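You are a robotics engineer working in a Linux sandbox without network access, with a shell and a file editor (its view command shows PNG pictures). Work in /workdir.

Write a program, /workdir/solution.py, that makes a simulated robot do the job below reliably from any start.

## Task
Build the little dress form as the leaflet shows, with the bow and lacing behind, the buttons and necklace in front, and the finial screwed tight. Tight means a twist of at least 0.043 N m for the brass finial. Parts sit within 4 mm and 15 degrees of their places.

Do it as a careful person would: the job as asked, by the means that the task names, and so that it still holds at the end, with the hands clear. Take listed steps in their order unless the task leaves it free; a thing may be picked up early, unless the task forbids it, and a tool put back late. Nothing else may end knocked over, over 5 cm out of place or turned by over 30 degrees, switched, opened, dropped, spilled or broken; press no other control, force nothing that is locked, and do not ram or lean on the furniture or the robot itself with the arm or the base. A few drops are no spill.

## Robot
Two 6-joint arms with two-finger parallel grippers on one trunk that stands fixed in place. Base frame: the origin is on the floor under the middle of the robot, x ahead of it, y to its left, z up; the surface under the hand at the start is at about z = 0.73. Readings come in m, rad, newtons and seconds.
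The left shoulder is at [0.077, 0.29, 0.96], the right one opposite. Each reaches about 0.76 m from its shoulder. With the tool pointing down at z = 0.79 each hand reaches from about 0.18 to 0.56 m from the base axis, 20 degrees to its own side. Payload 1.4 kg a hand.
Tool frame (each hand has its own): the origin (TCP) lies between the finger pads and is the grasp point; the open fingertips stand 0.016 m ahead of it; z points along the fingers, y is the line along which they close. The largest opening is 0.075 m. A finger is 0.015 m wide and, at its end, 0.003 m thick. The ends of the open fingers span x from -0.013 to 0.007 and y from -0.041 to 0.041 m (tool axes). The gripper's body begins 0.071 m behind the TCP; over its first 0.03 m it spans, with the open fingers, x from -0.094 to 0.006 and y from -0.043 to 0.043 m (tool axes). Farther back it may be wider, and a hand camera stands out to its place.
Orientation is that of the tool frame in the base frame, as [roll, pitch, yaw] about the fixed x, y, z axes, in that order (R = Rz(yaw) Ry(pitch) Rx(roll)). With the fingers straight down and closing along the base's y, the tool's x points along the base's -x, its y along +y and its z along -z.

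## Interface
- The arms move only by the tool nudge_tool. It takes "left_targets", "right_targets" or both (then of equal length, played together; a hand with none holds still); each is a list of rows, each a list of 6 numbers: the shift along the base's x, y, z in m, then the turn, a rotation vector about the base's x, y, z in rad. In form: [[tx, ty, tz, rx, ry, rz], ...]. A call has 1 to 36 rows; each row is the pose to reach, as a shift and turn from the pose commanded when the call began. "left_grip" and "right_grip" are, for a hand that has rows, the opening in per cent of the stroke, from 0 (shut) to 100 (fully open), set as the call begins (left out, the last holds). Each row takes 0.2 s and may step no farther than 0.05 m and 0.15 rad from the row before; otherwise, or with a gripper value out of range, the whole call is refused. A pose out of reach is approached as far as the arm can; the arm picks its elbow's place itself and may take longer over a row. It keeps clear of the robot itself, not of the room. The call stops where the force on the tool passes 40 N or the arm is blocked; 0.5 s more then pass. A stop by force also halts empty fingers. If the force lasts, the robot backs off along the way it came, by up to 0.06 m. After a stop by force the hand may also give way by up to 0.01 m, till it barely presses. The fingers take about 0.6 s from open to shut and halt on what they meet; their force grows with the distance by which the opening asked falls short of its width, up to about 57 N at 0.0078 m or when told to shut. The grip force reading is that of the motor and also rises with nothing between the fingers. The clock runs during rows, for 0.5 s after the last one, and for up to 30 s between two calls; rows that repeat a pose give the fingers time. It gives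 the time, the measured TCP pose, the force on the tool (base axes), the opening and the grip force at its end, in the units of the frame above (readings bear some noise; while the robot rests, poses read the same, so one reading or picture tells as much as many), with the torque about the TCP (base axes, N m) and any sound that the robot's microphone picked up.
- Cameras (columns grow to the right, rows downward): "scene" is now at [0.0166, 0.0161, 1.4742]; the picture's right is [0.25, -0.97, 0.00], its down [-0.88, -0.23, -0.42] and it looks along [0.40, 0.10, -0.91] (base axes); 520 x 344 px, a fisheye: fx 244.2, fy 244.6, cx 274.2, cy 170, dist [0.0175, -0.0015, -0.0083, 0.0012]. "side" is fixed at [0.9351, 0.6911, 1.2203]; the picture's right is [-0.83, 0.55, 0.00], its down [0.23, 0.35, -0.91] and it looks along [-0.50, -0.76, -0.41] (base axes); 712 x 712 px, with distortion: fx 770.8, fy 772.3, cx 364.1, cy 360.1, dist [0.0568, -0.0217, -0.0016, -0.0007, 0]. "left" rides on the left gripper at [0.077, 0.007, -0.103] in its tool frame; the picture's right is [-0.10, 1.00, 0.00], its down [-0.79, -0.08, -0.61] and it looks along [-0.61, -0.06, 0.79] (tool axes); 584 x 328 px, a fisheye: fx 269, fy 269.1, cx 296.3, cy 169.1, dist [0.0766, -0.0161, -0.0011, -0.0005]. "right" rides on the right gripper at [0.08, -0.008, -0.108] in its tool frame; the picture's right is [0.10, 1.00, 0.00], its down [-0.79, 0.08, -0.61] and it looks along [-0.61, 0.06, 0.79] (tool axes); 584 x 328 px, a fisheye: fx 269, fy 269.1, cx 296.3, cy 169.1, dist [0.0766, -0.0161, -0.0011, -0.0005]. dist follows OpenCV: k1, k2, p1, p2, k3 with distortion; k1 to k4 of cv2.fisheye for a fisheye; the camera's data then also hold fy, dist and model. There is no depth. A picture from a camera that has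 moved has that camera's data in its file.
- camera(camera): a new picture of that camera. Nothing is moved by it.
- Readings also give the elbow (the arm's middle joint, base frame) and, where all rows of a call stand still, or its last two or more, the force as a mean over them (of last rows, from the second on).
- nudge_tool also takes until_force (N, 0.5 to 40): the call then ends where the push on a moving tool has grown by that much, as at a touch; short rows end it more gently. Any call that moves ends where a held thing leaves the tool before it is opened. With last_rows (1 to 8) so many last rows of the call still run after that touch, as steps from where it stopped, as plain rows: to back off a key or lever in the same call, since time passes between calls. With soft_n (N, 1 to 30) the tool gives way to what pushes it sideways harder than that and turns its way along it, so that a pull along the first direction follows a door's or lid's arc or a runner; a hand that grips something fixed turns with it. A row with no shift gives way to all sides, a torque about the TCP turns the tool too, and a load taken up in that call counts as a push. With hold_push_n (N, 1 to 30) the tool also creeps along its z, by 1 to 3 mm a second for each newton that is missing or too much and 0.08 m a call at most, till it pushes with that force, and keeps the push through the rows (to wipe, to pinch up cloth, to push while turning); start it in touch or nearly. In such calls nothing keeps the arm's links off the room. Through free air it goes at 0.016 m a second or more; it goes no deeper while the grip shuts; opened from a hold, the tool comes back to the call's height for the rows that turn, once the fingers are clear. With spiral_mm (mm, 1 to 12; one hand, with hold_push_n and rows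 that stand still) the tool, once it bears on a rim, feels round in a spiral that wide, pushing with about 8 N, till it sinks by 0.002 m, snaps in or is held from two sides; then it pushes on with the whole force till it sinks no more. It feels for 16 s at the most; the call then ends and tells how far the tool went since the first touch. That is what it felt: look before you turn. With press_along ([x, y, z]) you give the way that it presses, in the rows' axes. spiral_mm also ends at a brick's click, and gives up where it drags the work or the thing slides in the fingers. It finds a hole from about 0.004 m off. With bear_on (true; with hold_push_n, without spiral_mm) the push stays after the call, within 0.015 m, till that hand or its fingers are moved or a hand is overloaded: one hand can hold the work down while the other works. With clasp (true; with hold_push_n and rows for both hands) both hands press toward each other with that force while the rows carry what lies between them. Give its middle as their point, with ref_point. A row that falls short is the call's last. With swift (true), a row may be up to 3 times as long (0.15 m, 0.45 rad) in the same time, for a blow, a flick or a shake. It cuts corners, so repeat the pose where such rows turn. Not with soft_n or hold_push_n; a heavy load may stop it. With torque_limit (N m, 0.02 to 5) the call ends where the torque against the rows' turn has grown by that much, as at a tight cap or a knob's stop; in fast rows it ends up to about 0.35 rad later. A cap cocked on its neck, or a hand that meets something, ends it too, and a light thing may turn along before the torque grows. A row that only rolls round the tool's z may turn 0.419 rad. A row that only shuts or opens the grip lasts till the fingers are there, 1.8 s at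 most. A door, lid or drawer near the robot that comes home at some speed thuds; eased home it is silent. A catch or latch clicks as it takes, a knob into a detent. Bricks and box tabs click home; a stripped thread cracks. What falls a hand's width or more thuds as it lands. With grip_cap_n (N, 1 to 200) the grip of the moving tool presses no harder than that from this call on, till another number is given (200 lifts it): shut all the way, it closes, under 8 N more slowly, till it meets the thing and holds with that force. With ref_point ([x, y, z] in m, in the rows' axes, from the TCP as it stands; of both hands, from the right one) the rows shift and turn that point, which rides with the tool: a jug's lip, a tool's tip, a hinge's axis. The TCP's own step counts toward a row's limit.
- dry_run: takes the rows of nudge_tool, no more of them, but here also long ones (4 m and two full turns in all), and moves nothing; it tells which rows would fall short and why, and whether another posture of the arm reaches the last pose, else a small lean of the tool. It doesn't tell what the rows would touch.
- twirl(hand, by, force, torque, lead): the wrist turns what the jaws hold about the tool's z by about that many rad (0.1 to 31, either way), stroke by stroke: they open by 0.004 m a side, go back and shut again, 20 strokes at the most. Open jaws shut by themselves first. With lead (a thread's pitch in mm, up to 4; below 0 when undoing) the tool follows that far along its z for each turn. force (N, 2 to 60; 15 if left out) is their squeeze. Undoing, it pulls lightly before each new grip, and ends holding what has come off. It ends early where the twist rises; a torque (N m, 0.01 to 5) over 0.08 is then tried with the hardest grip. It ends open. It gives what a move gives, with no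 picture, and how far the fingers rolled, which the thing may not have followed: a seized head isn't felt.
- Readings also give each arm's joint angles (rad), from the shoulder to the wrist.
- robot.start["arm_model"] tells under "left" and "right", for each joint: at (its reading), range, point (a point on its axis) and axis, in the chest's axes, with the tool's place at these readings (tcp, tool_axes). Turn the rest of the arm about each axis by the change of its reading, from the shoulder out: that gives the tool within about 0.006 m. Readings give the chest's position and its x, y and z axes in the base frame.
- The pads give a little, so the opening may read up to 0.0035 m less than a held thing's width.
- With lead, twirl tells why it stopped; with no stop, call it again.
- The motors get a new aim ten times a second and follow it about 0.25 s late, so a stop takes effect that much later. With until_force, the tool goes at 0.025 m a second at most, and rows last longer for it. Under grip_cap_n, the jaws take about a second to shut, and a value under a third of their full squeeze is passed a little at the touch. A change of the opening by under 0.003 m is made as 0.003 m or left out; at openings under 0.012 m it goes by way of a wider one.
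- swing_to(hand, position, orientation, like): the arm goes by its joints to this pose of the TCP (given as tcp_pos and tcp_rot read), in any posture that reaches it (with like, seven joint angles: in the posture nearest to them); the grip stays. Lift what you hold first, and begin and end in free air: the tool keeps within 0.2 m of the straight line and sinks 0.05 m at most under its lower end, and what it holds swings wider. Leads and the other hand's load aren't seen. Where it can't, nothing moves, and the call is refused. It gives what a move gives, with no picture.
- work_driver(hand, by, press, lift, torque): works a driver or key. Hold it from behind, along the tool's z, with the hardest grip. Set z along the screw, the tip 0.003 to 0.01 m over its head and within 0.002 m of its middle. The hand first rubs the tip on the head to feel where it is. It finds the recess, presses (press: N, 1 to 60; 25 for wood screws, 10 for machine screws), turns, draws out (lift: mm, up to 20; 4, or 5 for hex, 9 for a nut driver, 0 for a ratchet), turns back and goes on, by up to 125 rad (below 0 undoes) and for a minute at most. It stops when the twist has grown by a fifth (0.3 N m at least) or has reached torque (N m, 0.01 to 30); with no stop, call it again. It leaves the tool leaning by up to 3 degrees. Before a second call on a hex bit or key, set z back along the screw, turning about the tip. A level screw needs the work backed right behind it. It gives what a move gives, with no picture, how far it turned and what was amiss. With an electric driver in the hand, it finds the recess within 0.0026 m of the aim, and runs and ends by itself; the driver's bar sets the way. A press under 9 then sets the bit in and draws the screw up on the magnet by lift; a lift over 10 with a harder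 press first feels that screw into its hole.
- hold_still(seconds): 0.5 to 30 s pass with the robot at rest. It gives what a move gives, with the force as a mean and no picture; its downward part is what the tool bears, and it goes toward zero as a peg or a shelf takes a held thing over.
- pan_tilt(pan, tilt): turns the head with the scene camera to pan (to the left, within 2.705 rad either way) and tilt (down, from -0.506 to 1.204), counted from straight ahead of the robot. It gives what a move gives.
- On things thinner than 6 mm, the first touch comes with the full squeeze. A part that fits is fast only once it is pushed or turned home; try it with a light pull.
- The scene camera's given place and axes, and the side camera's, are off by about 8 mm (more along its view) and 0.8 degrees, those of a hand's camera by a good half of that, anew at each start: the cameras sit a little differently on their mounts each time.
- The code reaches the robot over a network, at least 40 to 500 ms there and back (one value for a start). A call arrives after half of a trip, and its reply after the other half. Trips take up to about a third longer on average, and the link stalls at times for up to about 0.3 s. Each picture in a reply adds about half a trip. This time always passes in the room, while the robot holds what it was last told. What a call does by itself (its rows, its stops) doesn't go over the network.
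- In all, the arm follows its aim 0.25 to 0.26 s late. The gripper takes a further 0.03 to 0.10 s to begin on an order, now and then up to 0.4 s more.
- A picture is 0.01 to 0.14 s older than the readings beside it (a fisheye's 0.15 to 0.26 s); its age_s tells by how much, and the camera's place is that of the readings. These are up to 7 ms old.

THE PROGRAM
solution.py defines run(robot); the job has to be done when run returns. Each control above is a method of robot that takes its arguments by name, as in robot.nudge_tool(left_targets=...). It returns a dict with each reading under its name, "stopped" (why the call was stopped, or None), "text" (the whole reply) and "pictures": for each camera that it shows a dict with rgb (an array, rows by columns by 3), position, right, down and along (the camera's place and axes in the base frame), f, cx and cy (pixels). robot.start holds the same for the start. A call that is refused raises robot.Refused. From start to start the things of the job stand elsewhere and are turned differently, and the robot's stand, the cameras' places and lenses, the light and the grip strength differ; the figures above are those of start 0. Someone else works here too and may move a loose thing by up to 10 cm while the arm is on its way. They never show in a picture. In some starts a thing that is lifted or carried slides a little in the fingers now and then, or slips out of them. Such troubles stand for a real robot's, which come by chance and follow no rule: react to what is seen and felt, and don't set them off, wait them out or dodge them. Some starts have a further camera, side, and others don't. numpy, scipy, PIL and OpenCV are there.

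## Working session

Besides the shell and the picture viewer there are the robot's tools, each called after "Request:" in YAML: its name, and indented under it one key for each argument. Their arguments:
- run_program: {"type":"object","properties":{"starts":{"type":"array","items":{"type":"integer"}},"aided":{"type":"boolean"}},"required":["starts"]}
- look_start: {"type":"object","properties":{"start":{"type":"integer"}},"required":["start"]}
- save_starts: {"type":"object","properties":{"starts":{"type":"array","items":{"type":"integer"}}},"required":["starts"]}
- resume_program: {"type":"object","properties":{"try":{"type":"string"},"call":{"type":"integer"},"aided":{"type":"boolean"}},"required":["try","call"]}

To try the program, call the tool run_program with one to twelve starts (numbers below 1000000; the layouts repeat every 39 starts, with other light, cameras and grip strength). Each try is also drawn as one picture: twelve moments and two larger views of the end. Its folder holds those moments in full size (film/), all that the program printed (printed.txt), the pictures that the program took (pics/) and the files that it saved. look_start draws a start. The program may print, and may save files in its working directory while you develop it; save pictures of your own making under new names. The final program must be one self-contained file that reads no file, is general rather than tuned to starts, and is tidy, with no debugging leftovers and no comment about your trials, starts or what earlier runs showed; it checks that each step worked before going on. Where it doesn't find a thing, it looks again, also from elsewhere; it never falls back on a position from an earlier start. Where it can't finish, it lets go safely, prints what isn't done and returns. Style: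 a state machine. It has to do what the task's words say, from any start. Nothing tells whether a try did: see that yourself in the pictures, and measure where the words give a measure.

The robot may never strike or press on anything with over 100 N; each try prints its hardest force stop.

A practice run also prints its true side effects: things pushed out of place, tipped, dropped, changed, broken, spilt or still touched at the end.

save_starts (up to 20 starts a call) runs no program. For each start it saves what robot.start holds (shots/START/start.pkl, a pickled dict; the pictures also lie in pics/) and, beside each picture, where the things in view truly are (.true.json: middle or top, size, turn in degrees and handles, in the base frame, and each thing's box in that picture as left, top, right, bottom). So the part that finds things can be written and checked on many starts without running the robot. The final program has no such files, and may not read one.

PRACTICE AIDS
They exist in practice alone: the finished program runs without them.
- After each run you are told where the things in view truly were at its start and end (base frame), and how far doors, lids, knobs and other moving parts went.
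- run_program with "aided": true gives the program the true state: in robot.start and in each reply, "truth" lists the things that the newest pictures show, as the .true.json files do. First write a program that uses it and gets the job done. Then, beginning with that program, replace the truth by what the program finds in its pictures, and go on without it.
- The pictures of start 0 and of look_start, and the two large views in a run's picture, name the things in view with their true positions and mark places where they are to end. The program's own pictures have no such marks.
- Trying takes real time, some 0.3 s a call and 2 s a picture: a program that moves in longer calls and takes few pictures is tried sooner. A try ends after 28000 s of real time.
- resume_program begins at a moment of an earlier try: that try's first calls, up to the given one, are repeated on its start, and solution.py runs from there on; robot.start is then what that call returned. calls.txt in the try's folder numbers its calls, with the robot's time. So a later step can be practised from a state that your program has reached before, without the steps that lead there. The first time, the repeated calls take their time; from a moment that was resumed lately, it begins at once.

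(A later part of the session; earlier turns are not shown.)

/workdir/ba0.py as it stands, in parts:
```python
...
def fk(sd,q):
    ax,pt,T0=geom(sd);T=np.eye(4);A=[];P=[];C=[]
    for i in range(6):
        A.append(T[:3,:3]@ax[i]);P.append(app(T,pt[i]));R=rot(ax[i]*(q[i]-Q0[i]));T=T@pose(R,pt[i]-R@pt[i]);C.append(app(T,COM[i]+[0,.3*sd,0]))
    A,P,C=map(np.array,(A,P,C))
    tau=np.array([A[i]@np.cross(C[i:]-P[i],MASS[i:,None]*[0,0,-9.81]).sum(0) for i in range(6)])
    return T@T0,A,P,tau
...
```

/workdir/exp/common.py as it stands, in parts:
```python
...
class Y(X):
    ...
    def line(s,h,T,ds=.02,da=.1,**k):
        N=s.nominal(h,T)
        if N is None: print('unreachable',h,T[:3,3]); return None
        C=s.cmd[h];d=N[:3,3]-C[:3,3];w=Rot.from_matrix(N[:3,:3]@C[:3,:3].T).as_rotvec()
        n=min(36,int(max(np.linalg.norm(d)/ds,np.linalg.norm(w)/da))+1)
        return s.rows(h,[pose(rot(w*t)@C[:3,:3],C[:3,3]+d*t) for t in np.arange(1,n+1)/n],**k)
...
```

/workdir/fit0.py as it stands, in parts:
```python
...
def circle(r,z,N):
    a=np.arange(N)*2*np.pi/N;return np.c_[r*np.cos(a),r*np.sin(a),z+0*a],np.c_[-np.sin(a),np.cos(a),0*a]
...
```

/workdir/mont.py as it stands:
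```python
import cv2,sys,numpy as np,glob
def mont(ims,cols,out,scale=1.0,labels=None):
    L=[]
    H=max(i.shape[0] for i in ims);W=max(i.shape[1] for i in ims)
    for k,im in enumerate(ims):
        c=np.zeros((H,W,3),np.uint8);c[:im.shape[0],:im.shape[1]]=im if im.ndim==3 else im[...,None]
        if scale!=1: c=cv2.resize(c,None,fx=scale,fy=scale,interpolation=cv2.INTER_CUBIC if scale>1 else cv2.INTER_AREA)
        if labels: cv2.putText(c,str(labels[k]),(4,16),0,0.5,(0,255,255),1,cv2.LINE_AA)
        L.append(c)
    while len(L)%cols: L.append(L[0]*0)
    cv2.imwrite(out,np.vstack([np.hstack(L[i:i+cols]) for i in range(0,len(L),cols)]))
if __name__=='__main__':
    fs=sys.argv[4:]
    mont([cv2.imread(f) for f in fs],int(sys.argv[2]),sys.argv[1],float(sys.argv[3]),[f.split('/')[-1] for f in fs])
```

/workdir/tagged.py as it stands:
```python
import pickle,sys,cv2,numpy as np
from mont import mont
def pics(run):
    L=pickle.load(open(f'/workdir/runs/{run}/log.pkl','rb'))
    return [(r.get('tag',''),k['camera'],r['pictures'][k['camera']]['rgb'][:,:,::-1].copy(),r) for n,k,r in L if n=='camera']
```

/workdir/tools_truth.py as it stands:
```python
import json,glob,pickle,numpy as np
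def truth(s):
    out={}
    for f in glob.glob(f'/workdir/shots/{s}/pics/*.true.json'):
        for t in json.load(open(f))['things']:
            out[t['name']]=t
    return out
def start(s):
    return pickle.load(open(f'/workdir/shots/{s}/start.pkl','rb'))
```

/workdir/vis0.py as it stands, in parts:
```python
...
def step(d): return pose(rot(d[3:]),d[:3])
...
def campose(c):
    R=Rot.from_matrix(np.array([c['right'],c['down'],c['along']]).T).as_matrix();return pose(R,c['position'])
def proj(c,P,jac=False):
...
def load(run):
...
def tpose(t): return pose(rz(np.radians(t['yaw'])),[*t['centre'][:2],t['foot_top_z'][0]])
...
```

View /workdir/pics/a.png

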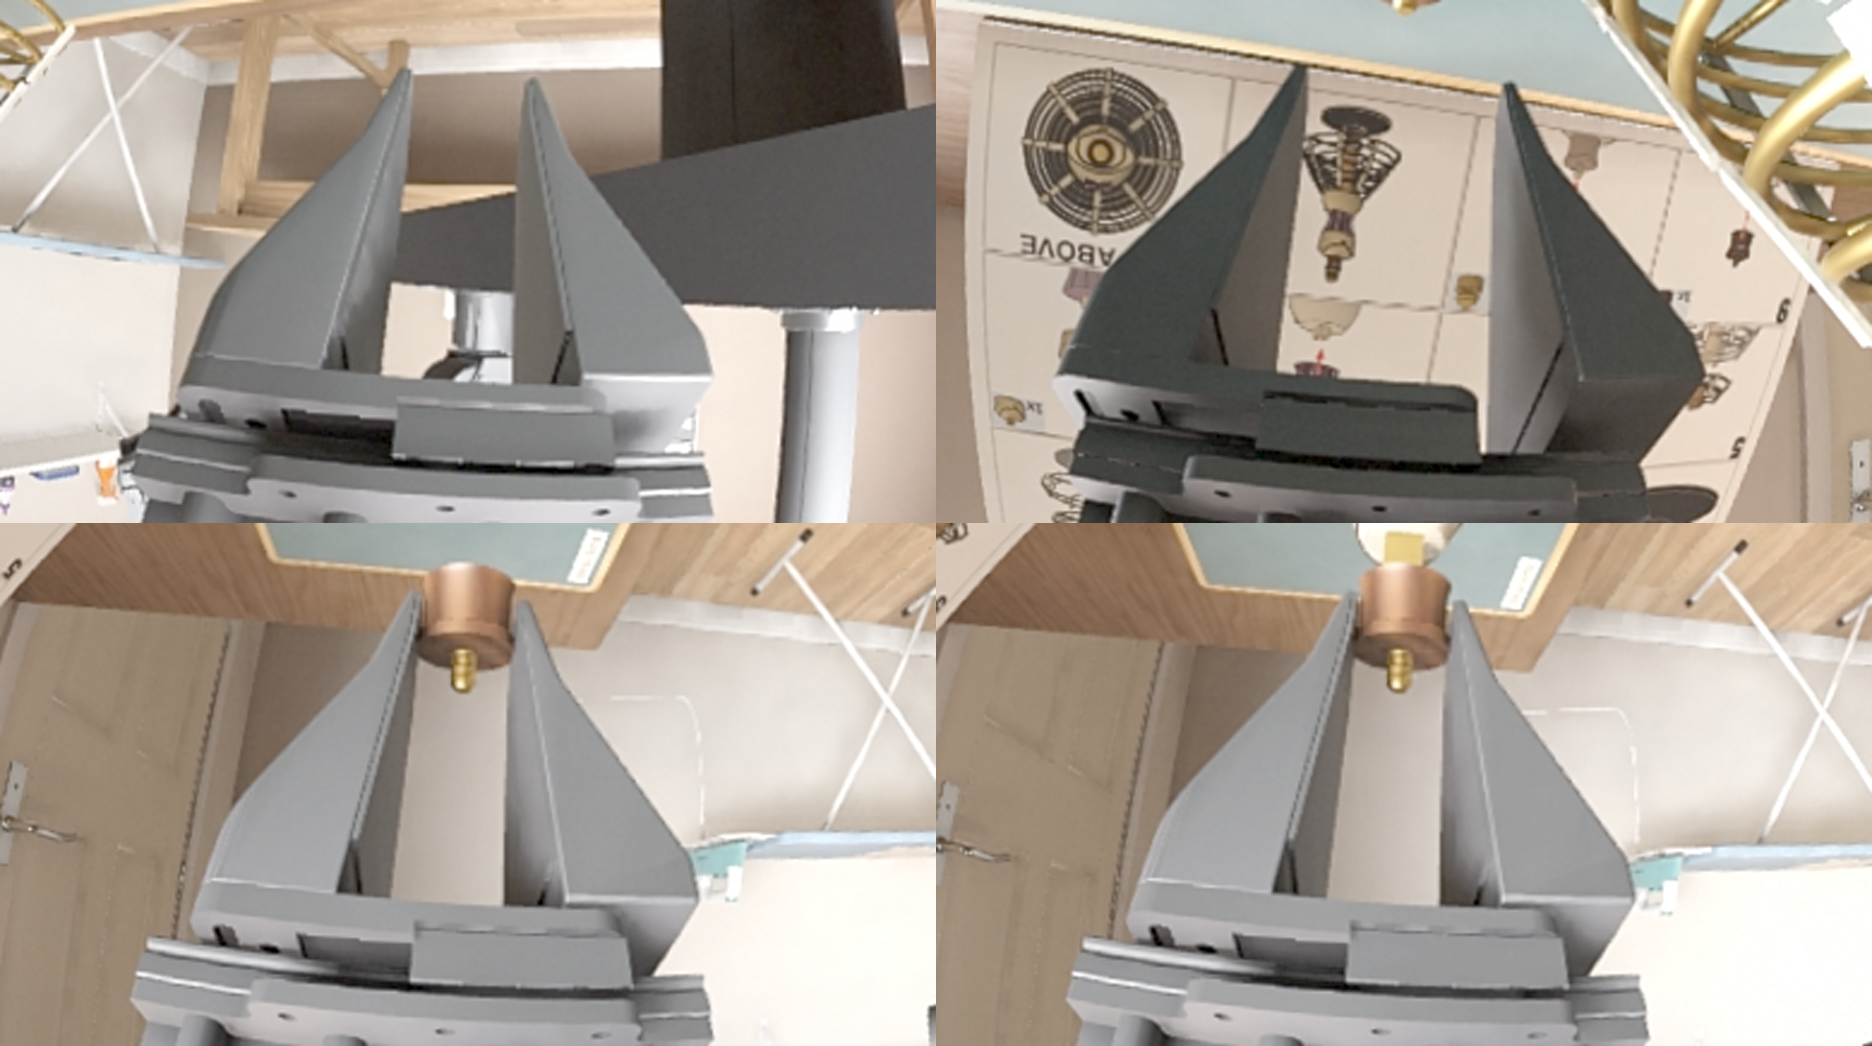

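```bash
mkdir -p /workdir/src /workdir/dev; cd /workdir; cat > src/10_geometry.py <<'EOF'
"""Builds the little dress form with two arms and their hand cameras.

The program keeps one Gaussian belief over the errors of both arms and the poses of the
board and of all parts.  Every picture corrects it by the edges of the parts' known shapes.
A planner picks hand, grasp and path on that belief, and a state machine (class Builder)
takes the steps of the leaflet, checking each of them before it goes on.
"""
from collections import namedtuple

import cv2
import numpy as np
from scipy import ndimage
from scipy.spatial.transform import Rotation

cv2.setNumThreads(1)

MM = 0.001
DEG = np.pi / 180
UP = np.array([0.0, 0.0, 1.0])


# ---------------------------------------------------------------------------------------
# Rigid motions.  A pose is a 4 x 4 matrix; all helpers take stacks of them, too.
# ---------------------------------------------------------------------------------------

def rot(vector):
    vector = np.array(vector, float)
    return Rotation.from_rotvec(vector.reshape(-1, 3)).as_matrix().reshape(vector.shape + (3,))


def rotvec(matrix):
    return Rotation.from_matrix(matrix.reshape(-1, 3, 3)).as_rotvec().reshape(matrix.shape[:-1])


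def pose(turn=np.eye(3), place=(0.0, 0.0, 0.0)):
    turn, place = np.asarray(turn, float), np.asarray(place, float)
    result = np.zeros(np.broadcast_shapes(turn.shape[:-2], place.shape[:-1]) + (4, 4))
    result[..., :3, :3], result[..., :3, 3], result[..., 3, 3] = turn, place, 1.0
    return result


def spin(angle, axis=UP):
    """The pose that turns by angle about an axis through the origin."""
    return pose(rot(np.multiply.outer(angle, axis)))


def shift(vector):
    return pose(place=vector)


def invert(frame):
    back = np.swapaxes(frame[..., :3, :3], -1, -2)
    return pose(back, -(back @ frame[..., :3, 3:])[..., 0])


def carry(frame, points):
    """Points given in a frame, in that frame's parent."""
    return points @ np.swapaxes(frame[..., :3, :3], -1, -2) + (
        frame[..., None, :3, 3] if frame.ndim > 2 else frame[:3, 3])


def nudged(frame, step):
    """A pose shifted by step[:3] and turned by step[3:] about its origin, in the parent's axes."""
    return pose(rot(step[..., 3:]) @ frame[..., :3, :3], frame[..., :3, 3] + step[..., :3])


def gap(start, end):
    """The step that nudges one pose into another."""
    turn = end[..., :3, :3] @ np.swapaxes(start[..., :3, :3], -1, -2)
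    return np.concatenate([end[..., :3, 3] - start[..., :3, 3], rotvec(turn)], -1)


def length(vector):
    return np.sqrt(np.einsum("...i,...i->...", vector, vector))


def unit(vector):
    return vector / (length(vector)[..., None] + 1e-12)


def dot(a, b):
    return np.einsum("...i,...i->...", a, b)


def skew(v):
    return np.array([[0, -v[2], v[1]], [v[2], 0, -v[0]], [-v[1], v[0], 0]])


def wrap(angle, period=2 * np.pi):
    return (angle + period / 2) % period - period / 2


def yaw_of(frame):
    return np.arctan2(frame[..., 1, 0] - frame[..., 0, 1], frame[..., 0, 0] + frame[..., 1, 1])


def lean_of(frame):
    return np.arccos(np.clip(frame[..., 2, 2], -1, 1))


def grid(*axes):
    """All combinations of the given values, as one flat array for each."""
    return [a.ravel() for a in np.meshgrid(*axes, indexing="ij")]


def tool_turn(heading, tilt):
    """The tool pointing down, swung by tilt toward heading, with its camera trailing behind."""
    return spin(heading) @ spin(-tilt, (0.0, 1.0, 0.0)) @ pose(np.diag([-1.0, 1.0, -1.0]))


EOF
cat > src/20_kinematics.py <<'EOF'
# ---------------------------------------------------------------------------------------
# The arms' kinematics and bulk.
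# ---------------------------------------------------------------------------------------

SIDE = {"left": 1, "right": -1}
JOINTS_READ = [0, 1, 3, 4, 5, 6]
JOINT_LOW = np.array([-1.9, -1.3, 0.42, -1.536, 0.035, -2.059])
JOINT_HIGH = np.array([1.9, 2.059, 2.95, 1.536, 3.107, 2.059])
UPPER_ARM, FOREARM, FOREARM_BEND = 0.264, np.hypot(0.245, 0.06), np.arctan2(0.06, 0.245)
SHOULDER_OUT, WRIST_LINK = 0.02, 0.074
WRIST_IN_TOOL = np.array([-0.044, 0.0, -0.1663])
LINK_WEIGHTS = 9.81 * np.array([0.0, 1.47, 0.98, 0.47, 0.4, 0.7])
STROKE = 0.075

Chain = namedtuple("Chain", "tool pivots axes")


def arm_base(side):
    return np.array([0.06, 0.3 * side, 0.96])


def forward(side, q):
    """The tool's pose and each joint's pivot and axis at the joint angles q."""
    cos, sin = np.cos, np.sin
    q1, q2, q3, q4, q5, q6 = np.moveaxis(np.asarray(q, float)[..., None], -2, 0)
    out = np.concatenate([cos(q1), -side * sin(q1), 0 * q1], -1)
    across = np.concatenate([side * sin(q1), cos(q1), 0 * q1], -1)
    shoulder = arm_base(side) + SHOULDER_OUT * out
    elbow = shoulder + UPPER_ARM * (sin(q2) * out + cos(q2) * UP)
    slope = q2 + q3 - FOREARM_BEND
    knuckle = elbow + FOREARM * (sin(slope) * out + cos(slope) * UP)
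    pitch = q2 + q3 + q4
    link, hinge = sin(pitch) * out + cos(pitch) * UP, cos(pitch) * out - sin(pitch) * UP
    wrist = knuckle + WRIST_LINK * link
    z = sin(q5) * link - side * cos(q5) * across
    flank = sin(q5) * across + side * cos(q5) * link
    x, y = cos(q6) * hinge - side * sin(q6) * flank, cos(q6) * flank + side * sin(q6) * hinge
    turn = np.stack([x, y, z], -1)
    pivots = np.stack([arm_base(side) + 0 * out, shoulder, elbow, knuckle, wrist, wrist], -2)
    axes = np.stack([-side * UP + 0 * out, across, across, across, -side * hinge, -side * z], -2)
    return Chain(pose(turn, wrist - turn @ WRIST_IN_TOOL), pivots, axes)


def inverse(side, tool):
    """The joint angles that reach a tool pose; NaN where it is too far."""
    x, z = tool[..., :3, 0], tool[..., :3, 2]
    wrist = tool[..., :3, 3] + tool[..., :3, :3] @ WRIST_IN_TOOL - arm_base(side)
    out = unit(wrist * [1, 1, 0])
    across = np.cross(UP, out)
    sideways = dot(z, across)
    link = unit(z - sideways[..., None] * across)
    knuckle = wrist - WRIST_LINK * link
    reach, height = dot(knuckle, out) - SHOULDER_OUT, knuckle[..., 2]
    fold = (reach**2 + height**2 - UPPER_ARM**2 - FOREARM**2) / (2 * UPPER_ARM * FOREARM)
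    fold = np.where(abs(fold) < 1, np.arccos(np.clip(fold, -1, 1)), np.nan)
    q2 = np.arctan2(reach, height) - np.arctan2(FOREARM * np.sin(fold),
                                                UPPER_ARM + FOREARM * np.cos(fold))
    q3 = fold + FOREARM_BEND
    pitch = np.arctan2(dot(link, out), link[..., 2]) % (2 * np.pi)
    hinge = np.cross(across, link)
    roll = np.arctan2(dot(x, np.cross(z, hinge)), dot(x, hinge))
    return np.stack([-side * np.arctan2(out[..., 1], out[..., 0]), q2, q3, pitch - q2 - q3,
                     np.pi / 2 + side * np.arcsin(np.clip(sideways, -1, 1)), -side * roll], -1)


def joint_room(q):
    """How far the nearest joint is from the end of its range; below zero out of reach."""
    return np.nan_to_num(np.minimum(q - JOINT_LOW, JOINT_HIGH - q).min(-1), nan=-1.0)


def gravity_torques(chain):
    pivots, ahead = chain.pivots, chain.tool[..., None, :3, 2]
    centres = np.concatenate([(pivots[..., :4, :] + pivots[..., 1:5, :]) / 2,
                              pivots[..., 4:, :] + [[0.02], [0.08]] * ahead], -2)
    moments = np.flip(np.cumsum(np.flip(centres * LINK_WEIGHTS[:, None], -2), -2), -2)
    borne = np.cumsum(LINK_WEIGHTS[::-1])[::-1]
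    return dot(chain.axes, np.cross(moments - pivots * borne[:, None], -UP))


def camera_mount(side):
    along, right = np.array([-0.6095, -0.0595 * side, 0.7905]), np.array([-0.0975 * side, 0.9953, 0])
    turn = rot(rotvec(np.stack([right, np.cross(along, right), along], -1)))
    return pose(turn, [0.0798, 0.0078 * side, -0.108])


# Balls (x, y, z, radius in mm, tool frame) that fill a shut finger and the rest of the hand.
FINGER_BALLS = MM * np.array([
    (4.5, 1.5, 14.5, 1.5), (-3, 1.5, 14.5, 1.5), (4, 2.2, 6, 2.5), (-10, 2.2, 6, 2.5),
    (3, 3, -4, 4), (-8, 3, -4, 4), (-18, 3, -4, 4), (1, 4.5, -16, 6), (-13, 4.5, -16, 6),
    (-27, 4.5, -16, 6), (-2, 8, -30, 10), (-21, 8, -30, 10), (-39, 8, -30, 10),
    (-5, 12, -45, 14), (-30, 12, -45, 14), (-55, 12, -45, 14),
    (-7, 13, -63, 16), (-32, 13, -63, 16), (-57, 13, -63, 16), (-80, 13, -63, 16)])
HAND_BALLS = MM * np.array(
    [(x, y, -84, 21) for x in (-8, -44, -80) for y in (-33, 0, 33)]
    + [(-44, 0, -112, 35), (-44, 0, -142, 36), (-44, 0, -172, 42), (-82, 0, -106, 21),
       (5, 0, -118, 11), (26, 0, -116, 11), (47, 0, -114, 11), (66, 0, -112, 14),
       (84, 0, -112, 25)])


def hand_balls(width):
    finger = FINGER_BALLS + [0, width / 2, 0, 0]
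    return np.vstack([finger, finger * [1, -1, 1, 1], HAND_BALLS])


def arm_balls(side, q, riders):
    """Centres and radii of balls round the arm's links and of those that ride on its tool."""
    chain = forward(side, q)
    _, shoulder, elbow, knuckle, wrist, _ = np.moveaxis(chain.pivots, -2, 0)
    hinge = -side * chain.axes[..., 4, :]
    crook = elbow + 0.06 * np.cross(unit(knuckle - elbow), chain.axes[..., 2, :])
    links = [wrist + 0.052 * hinge, knuckle + 0.03 * hinge, knuckle, elbow]
    links += [crook + share * (knuckle - crook) for share in (0.1, 0.35, 0.6, 0.8)]
    links += [shoulder + share * (elbow - shoulder) for share in (0.5, 0.75)]
    radii = np.r_[riders[:, 3], 0.042, 0.04, 0.045, 0.055, [0.046] * 6]
    return np.concatenate([carry(chain.tool, riders[:, :3]), np.stack(links, -2)], -2), radii


EOF
cat > dev/build.sh <<'EOF'
#!/bin/bash
cat /workdir/src/*.py > /workdir/core.py
EOF
chmod +x dev/build.sh; dev/build.sh
cat > dev/t_kin.py <<'EOF'
import sys; sys.path.insert(0,'/workdir')
from core import *
import ba0, vis0, pickle
from mont import mont
for sd in (1,-1):
    q=np.array([0.3,0.3,1.4,0.9,1.3,0.5])+np.random.randn(6)*.2
    T,A,P,tau=ba0.fk(sd,q);c=forward(sd,q)
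    print(abs(T-c.tool).max(),abs(A-c.axes).max(),abs(inverse(sd,c.tool)-q).max(),tau.round(2),gravity_torques(c).round(2))
L=pickle.load(open('/workdir/runs/018_start2/log.pkl','rb'))
cal={h:pickle.load(open(f'/tmp/cal_005_start2_{h}.pkl','rb')) for h in SIDE}
ims=[];n=0
for name,k,r in L:
    if 't' in r: last=r
    if name=='camera':
        if n in (1,7,13,15):
            c=r['pictures']['side'];im=(255*(c['rgb'][:,:,::-1]/255.)**.6).astype(np.uint8);C=vis0.campose(c)
            for h,sd in SIDE.items():
                o=cal[h];q=np.array(last[h+'_joint angles'])[JOINTS_READ];q=q+o['off']+o['comp']*gravity_torques(forward(sd,q))
                p,rad=arm_balls(sd,q,hand_balls(last[h+'_width']));pc=carry(invert(C),p+o['bt']);uv=vis0.proj(c,pc)
                for u,rr,z in zip(uv,rad,pc[:,2]): cv2.circle(im,tuple(u.astype(int)),int(rr/z*c['f']),(0,255,0) if h=='right' else (255,100,0),1,cv2.LINE_AA)
            B=np.array([(x,y,z) for x in (-.1,.13) for y in (-.4,.4) for z in (.85,.89)]);uv=vis0.proj(c,carry(invert(C),B))
            for i in range(8):
                for j in (1,2,4):
                    if i^j>i: cv2.line(im,tuple(uv[i].astype(int)),tuple(uv[i^j].astype(int)),(0,0,255),1)
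            ims.append(im)
        n+=1
mont(ims,2,'/workdir/pics/a.png',1.1)
EOF
python dev/t_kin.py
```

```text
1.1102230246251565e-16 1.1102230246251565e-16 5.122124946410622e-12 [0.   7.96 5.38 0.25 0.23 0.  ] [ 0.    7.91  5.33  0.25  0.23 -0.  ]
2.220446049250313e-16 2.220446049250313e-16 4.054756530535997e-12 [0.   6.95 5.72 1.21 0.05 0.  ] [ 0.    7.03  5.81  1.22  0.05 -0.  ]
```

View /workdir/pics/a.png

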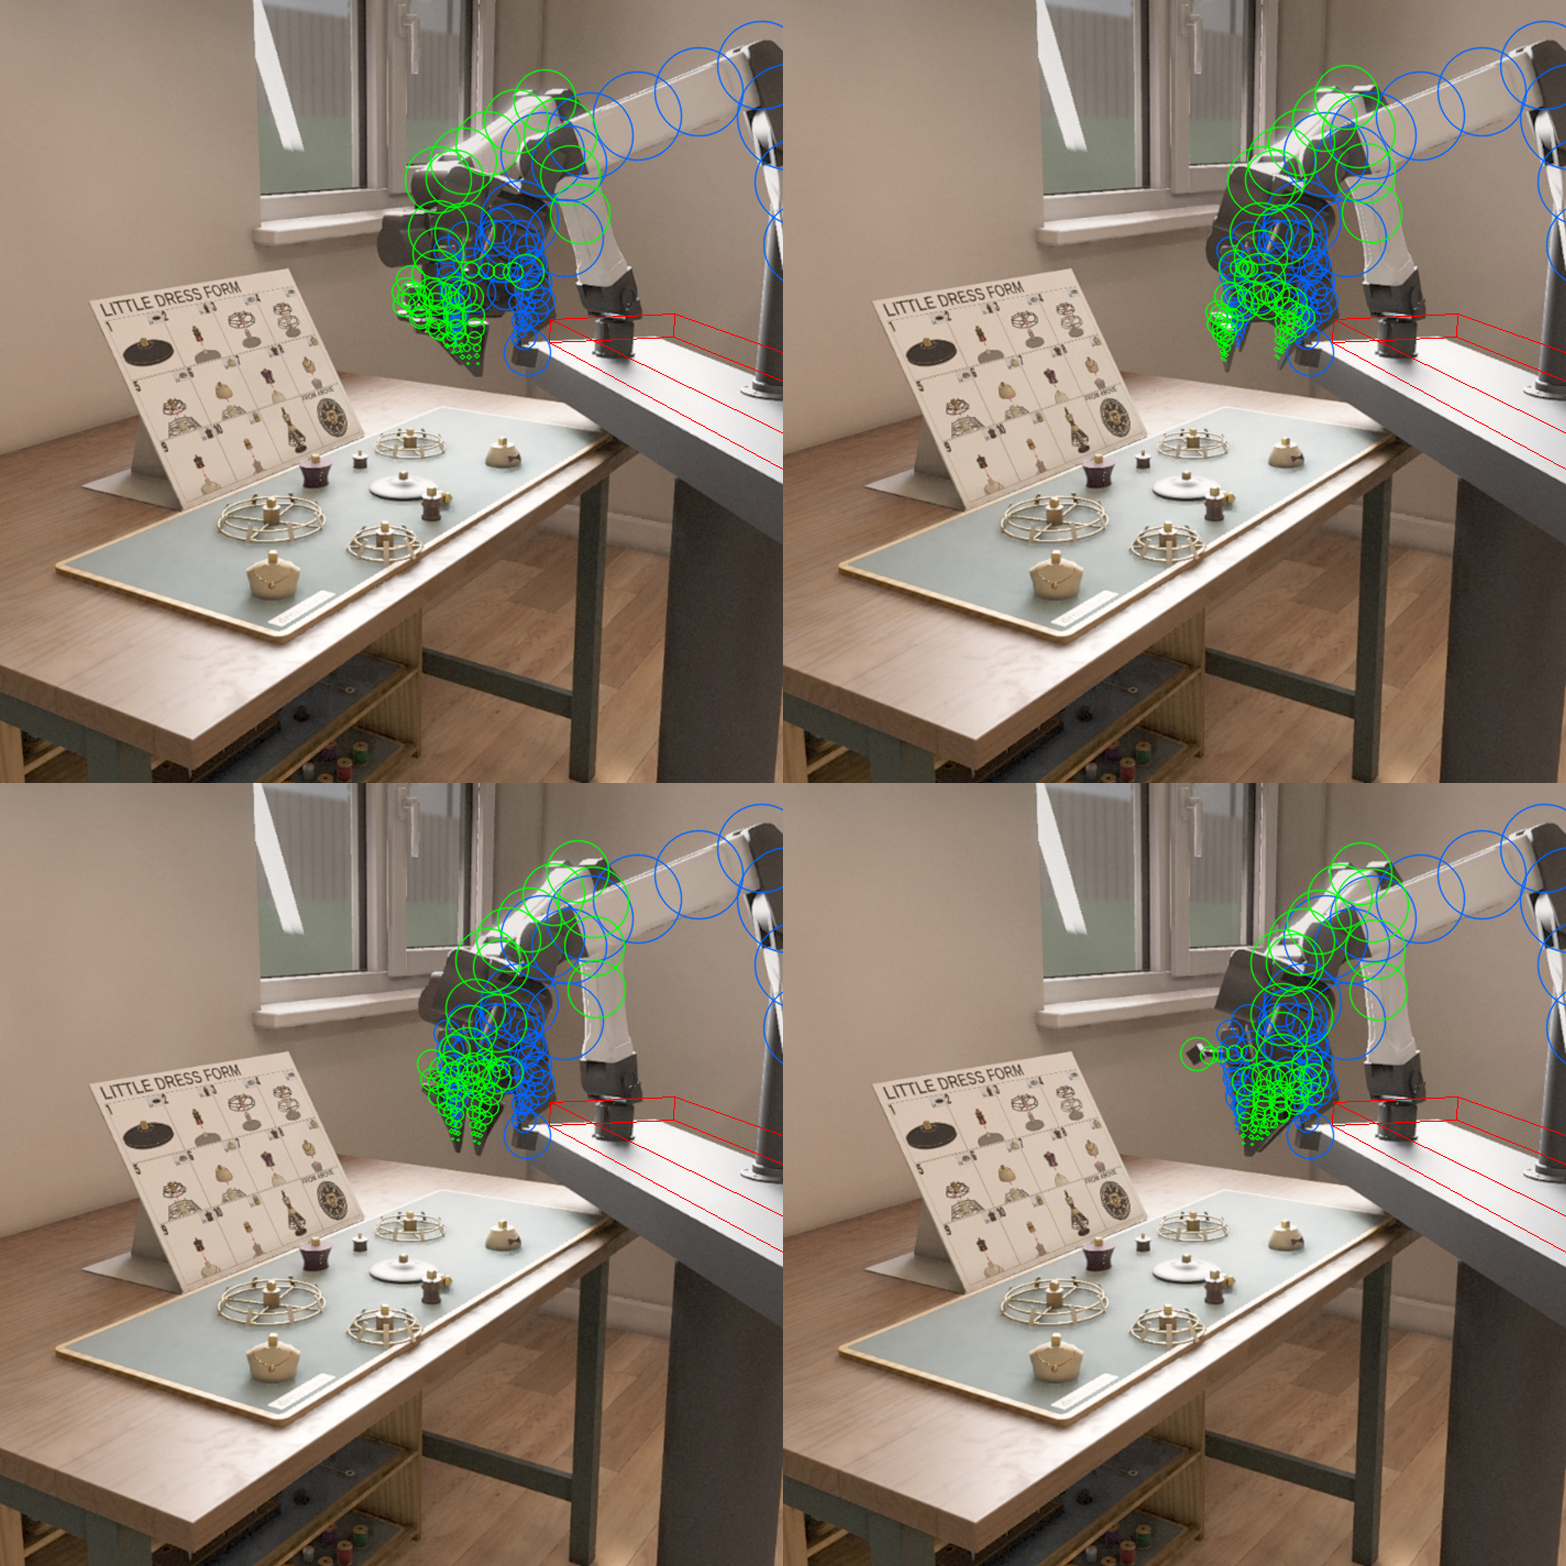

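```bash
cd /workdir; sed -i 's/    hinge = -side \* chain.axes\[..., 4, :\]/    hinge = side * chain.axes[..., 4, :]/' src/20_kinematics.py; dev/build.sh
cat > dev/t_box.py <<'EOF'
import sys; sys.path.insert(0,'/workdir')
from core import *
import vis0
from tools_truth import *
from mont import mont
ims=[]
def line(im,c,a,b,col):
    P=np.linspace(a,b,30);Pc=carry(invert(vis0.campose(c)),P);uv=vis0.proj(c,Pc[Pc[:,2]>.05])*2
    if len(uv)>1: cv2.polylines(im,[uv.astype(np.int32)],False,col,1,cv2.LINE_AA)
for s,cam in ((0,'scene'),(3,'scene'),(0,'side'),(2,'side')):
    c=start(s)['pictures'][cam];im=cv2.resize((255*(c['rgb'][:,:,::-1]/255.)**.6).astype(np.uint8),None,fx=2,fy=2)
    B=np.array([(x,y,z) for x in (-.09,.135) for y in (-.41,.41) for z in (.82,.862)])
    Bd=vis0.tpose(truth(s)['teal project board'])
    for i in range(8):
        for j in (1,2,4):
            if i^j>i: line(im,c,B[i],B[i^j],(0,0,255))
    l=[v for k,v in truth(s).items() if 'leaf' in k]
    if l:
        Lp=vis0.tpose(l[0]);F=carry(Lp,np.array([(-.21,-.0965,0),(.21,-.0965,0),(.21,.04,.265),(-.21,.04,.265)]))
        for i in range(4): line(im,c,F[i],F[i-1],(0,255,0))
    ims.append(im if cam=='scene' else im[300:1000,200:1400])
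mont(ims,2,'/workdir/pics/a.png',.75)
o=[]
for s in range(39):
    t=truth(s);l=[v for k,v in t.items() if 'leaf' in k]
    if l and 'teal project board' in t:
        G=invert(vis0.tpose(t['teal project board']))@vis0.tpose(l[0]);o.append((G[0,3],G[1,3],np.degrees(yaw_of(G))))
print(np.min(o,0),np.max(o,0))
EOF
python dev/t_box.py
```

```text
[-0.05798276  0.26940768 -2.        ] [0.04949747 0.29415642 2.        ]
```

View /workdir/pics/a.png

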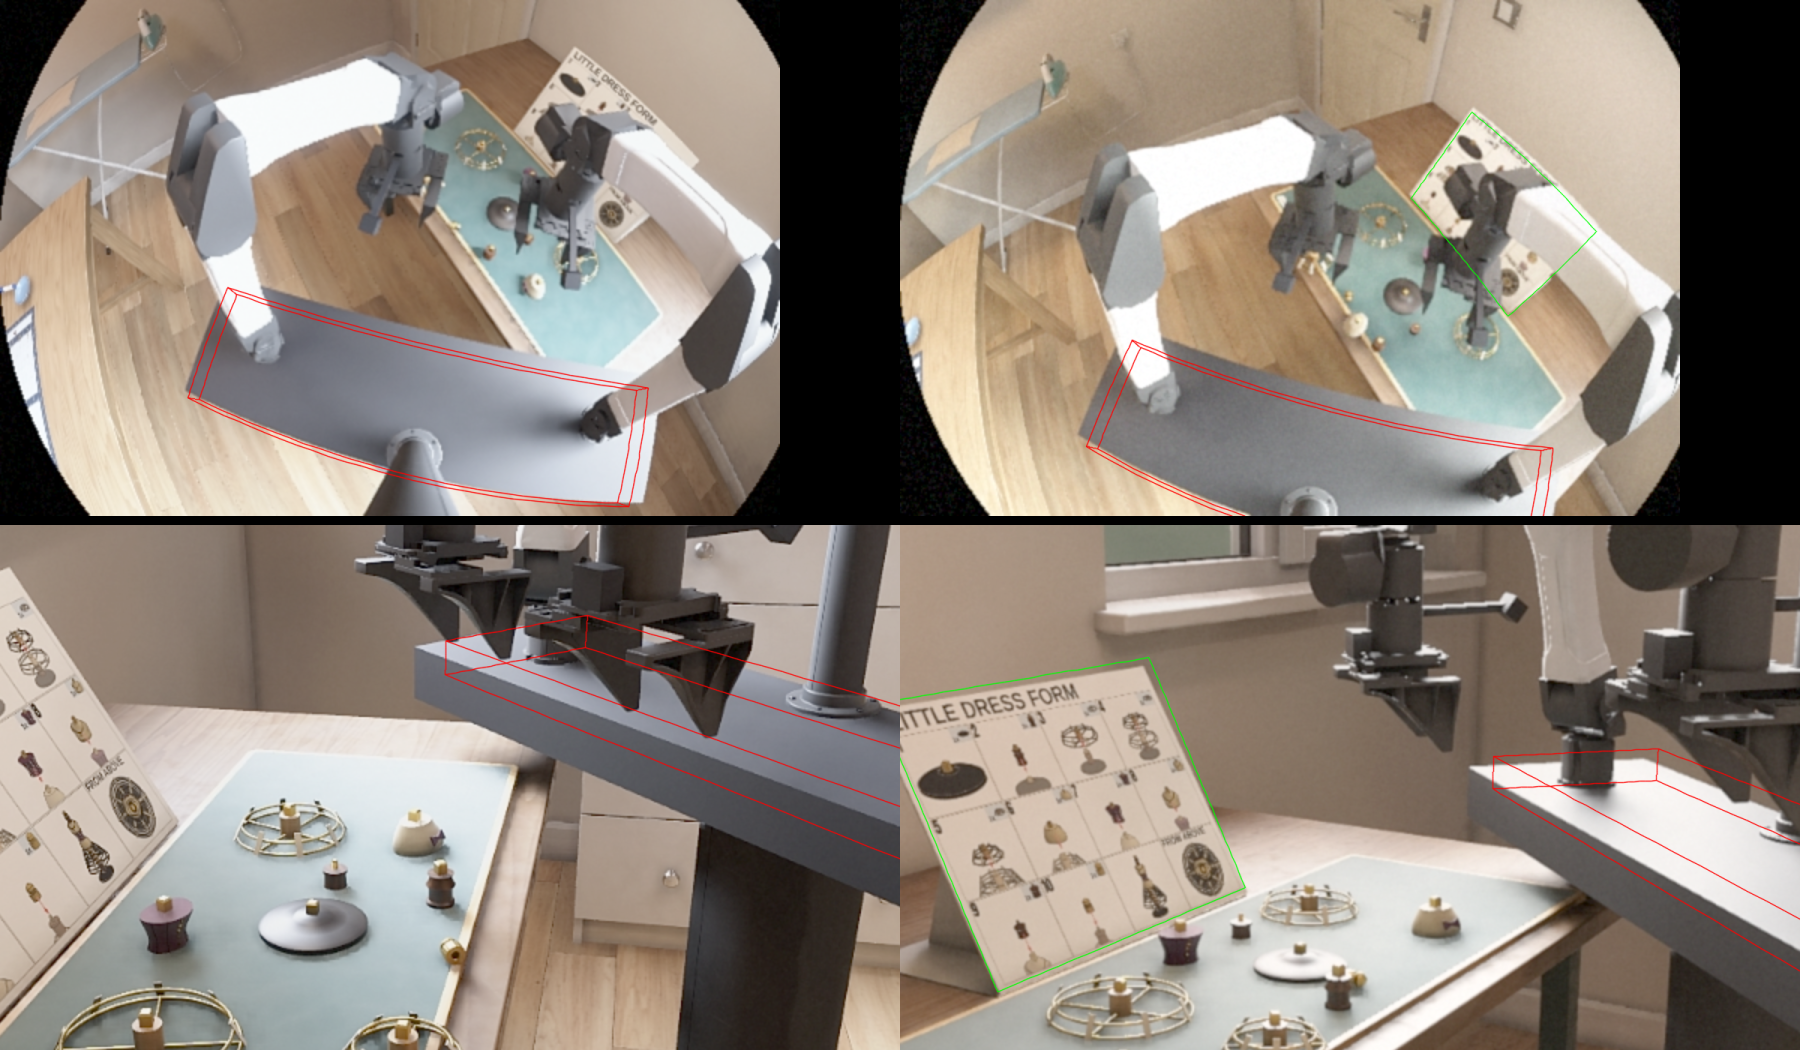

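```bash
cd /workdir; python -c "
from tagged import *
import numpy as np
P=pics('018_start2')
g=lambda im:(255*(im/255.)**.6).astype(np.uint8)
def crop(i,x,y,w=130): return cv2.resize(g(P[i][2][max(0,y-w//2):max(0,y-w//2)+w,x-w//2:x-w//2+w])[::-1,::-1],(460,460),interpolation=cv2.INTER_CUBIC)
ims=[crop(24,297,115),crop(29,297,105),crop(127,140,150),crop(36,297,115),crop(72,290,115),crop(78,290,110),crop(84,290,115),crop(36,85,150,100),crop(103,297,110),crop(96,297,110),crop(121,285,140,80),crop(127,285,148,70)]
mont(ims,4,'pics/a.png',1)
"
```

```text
(no output)
```

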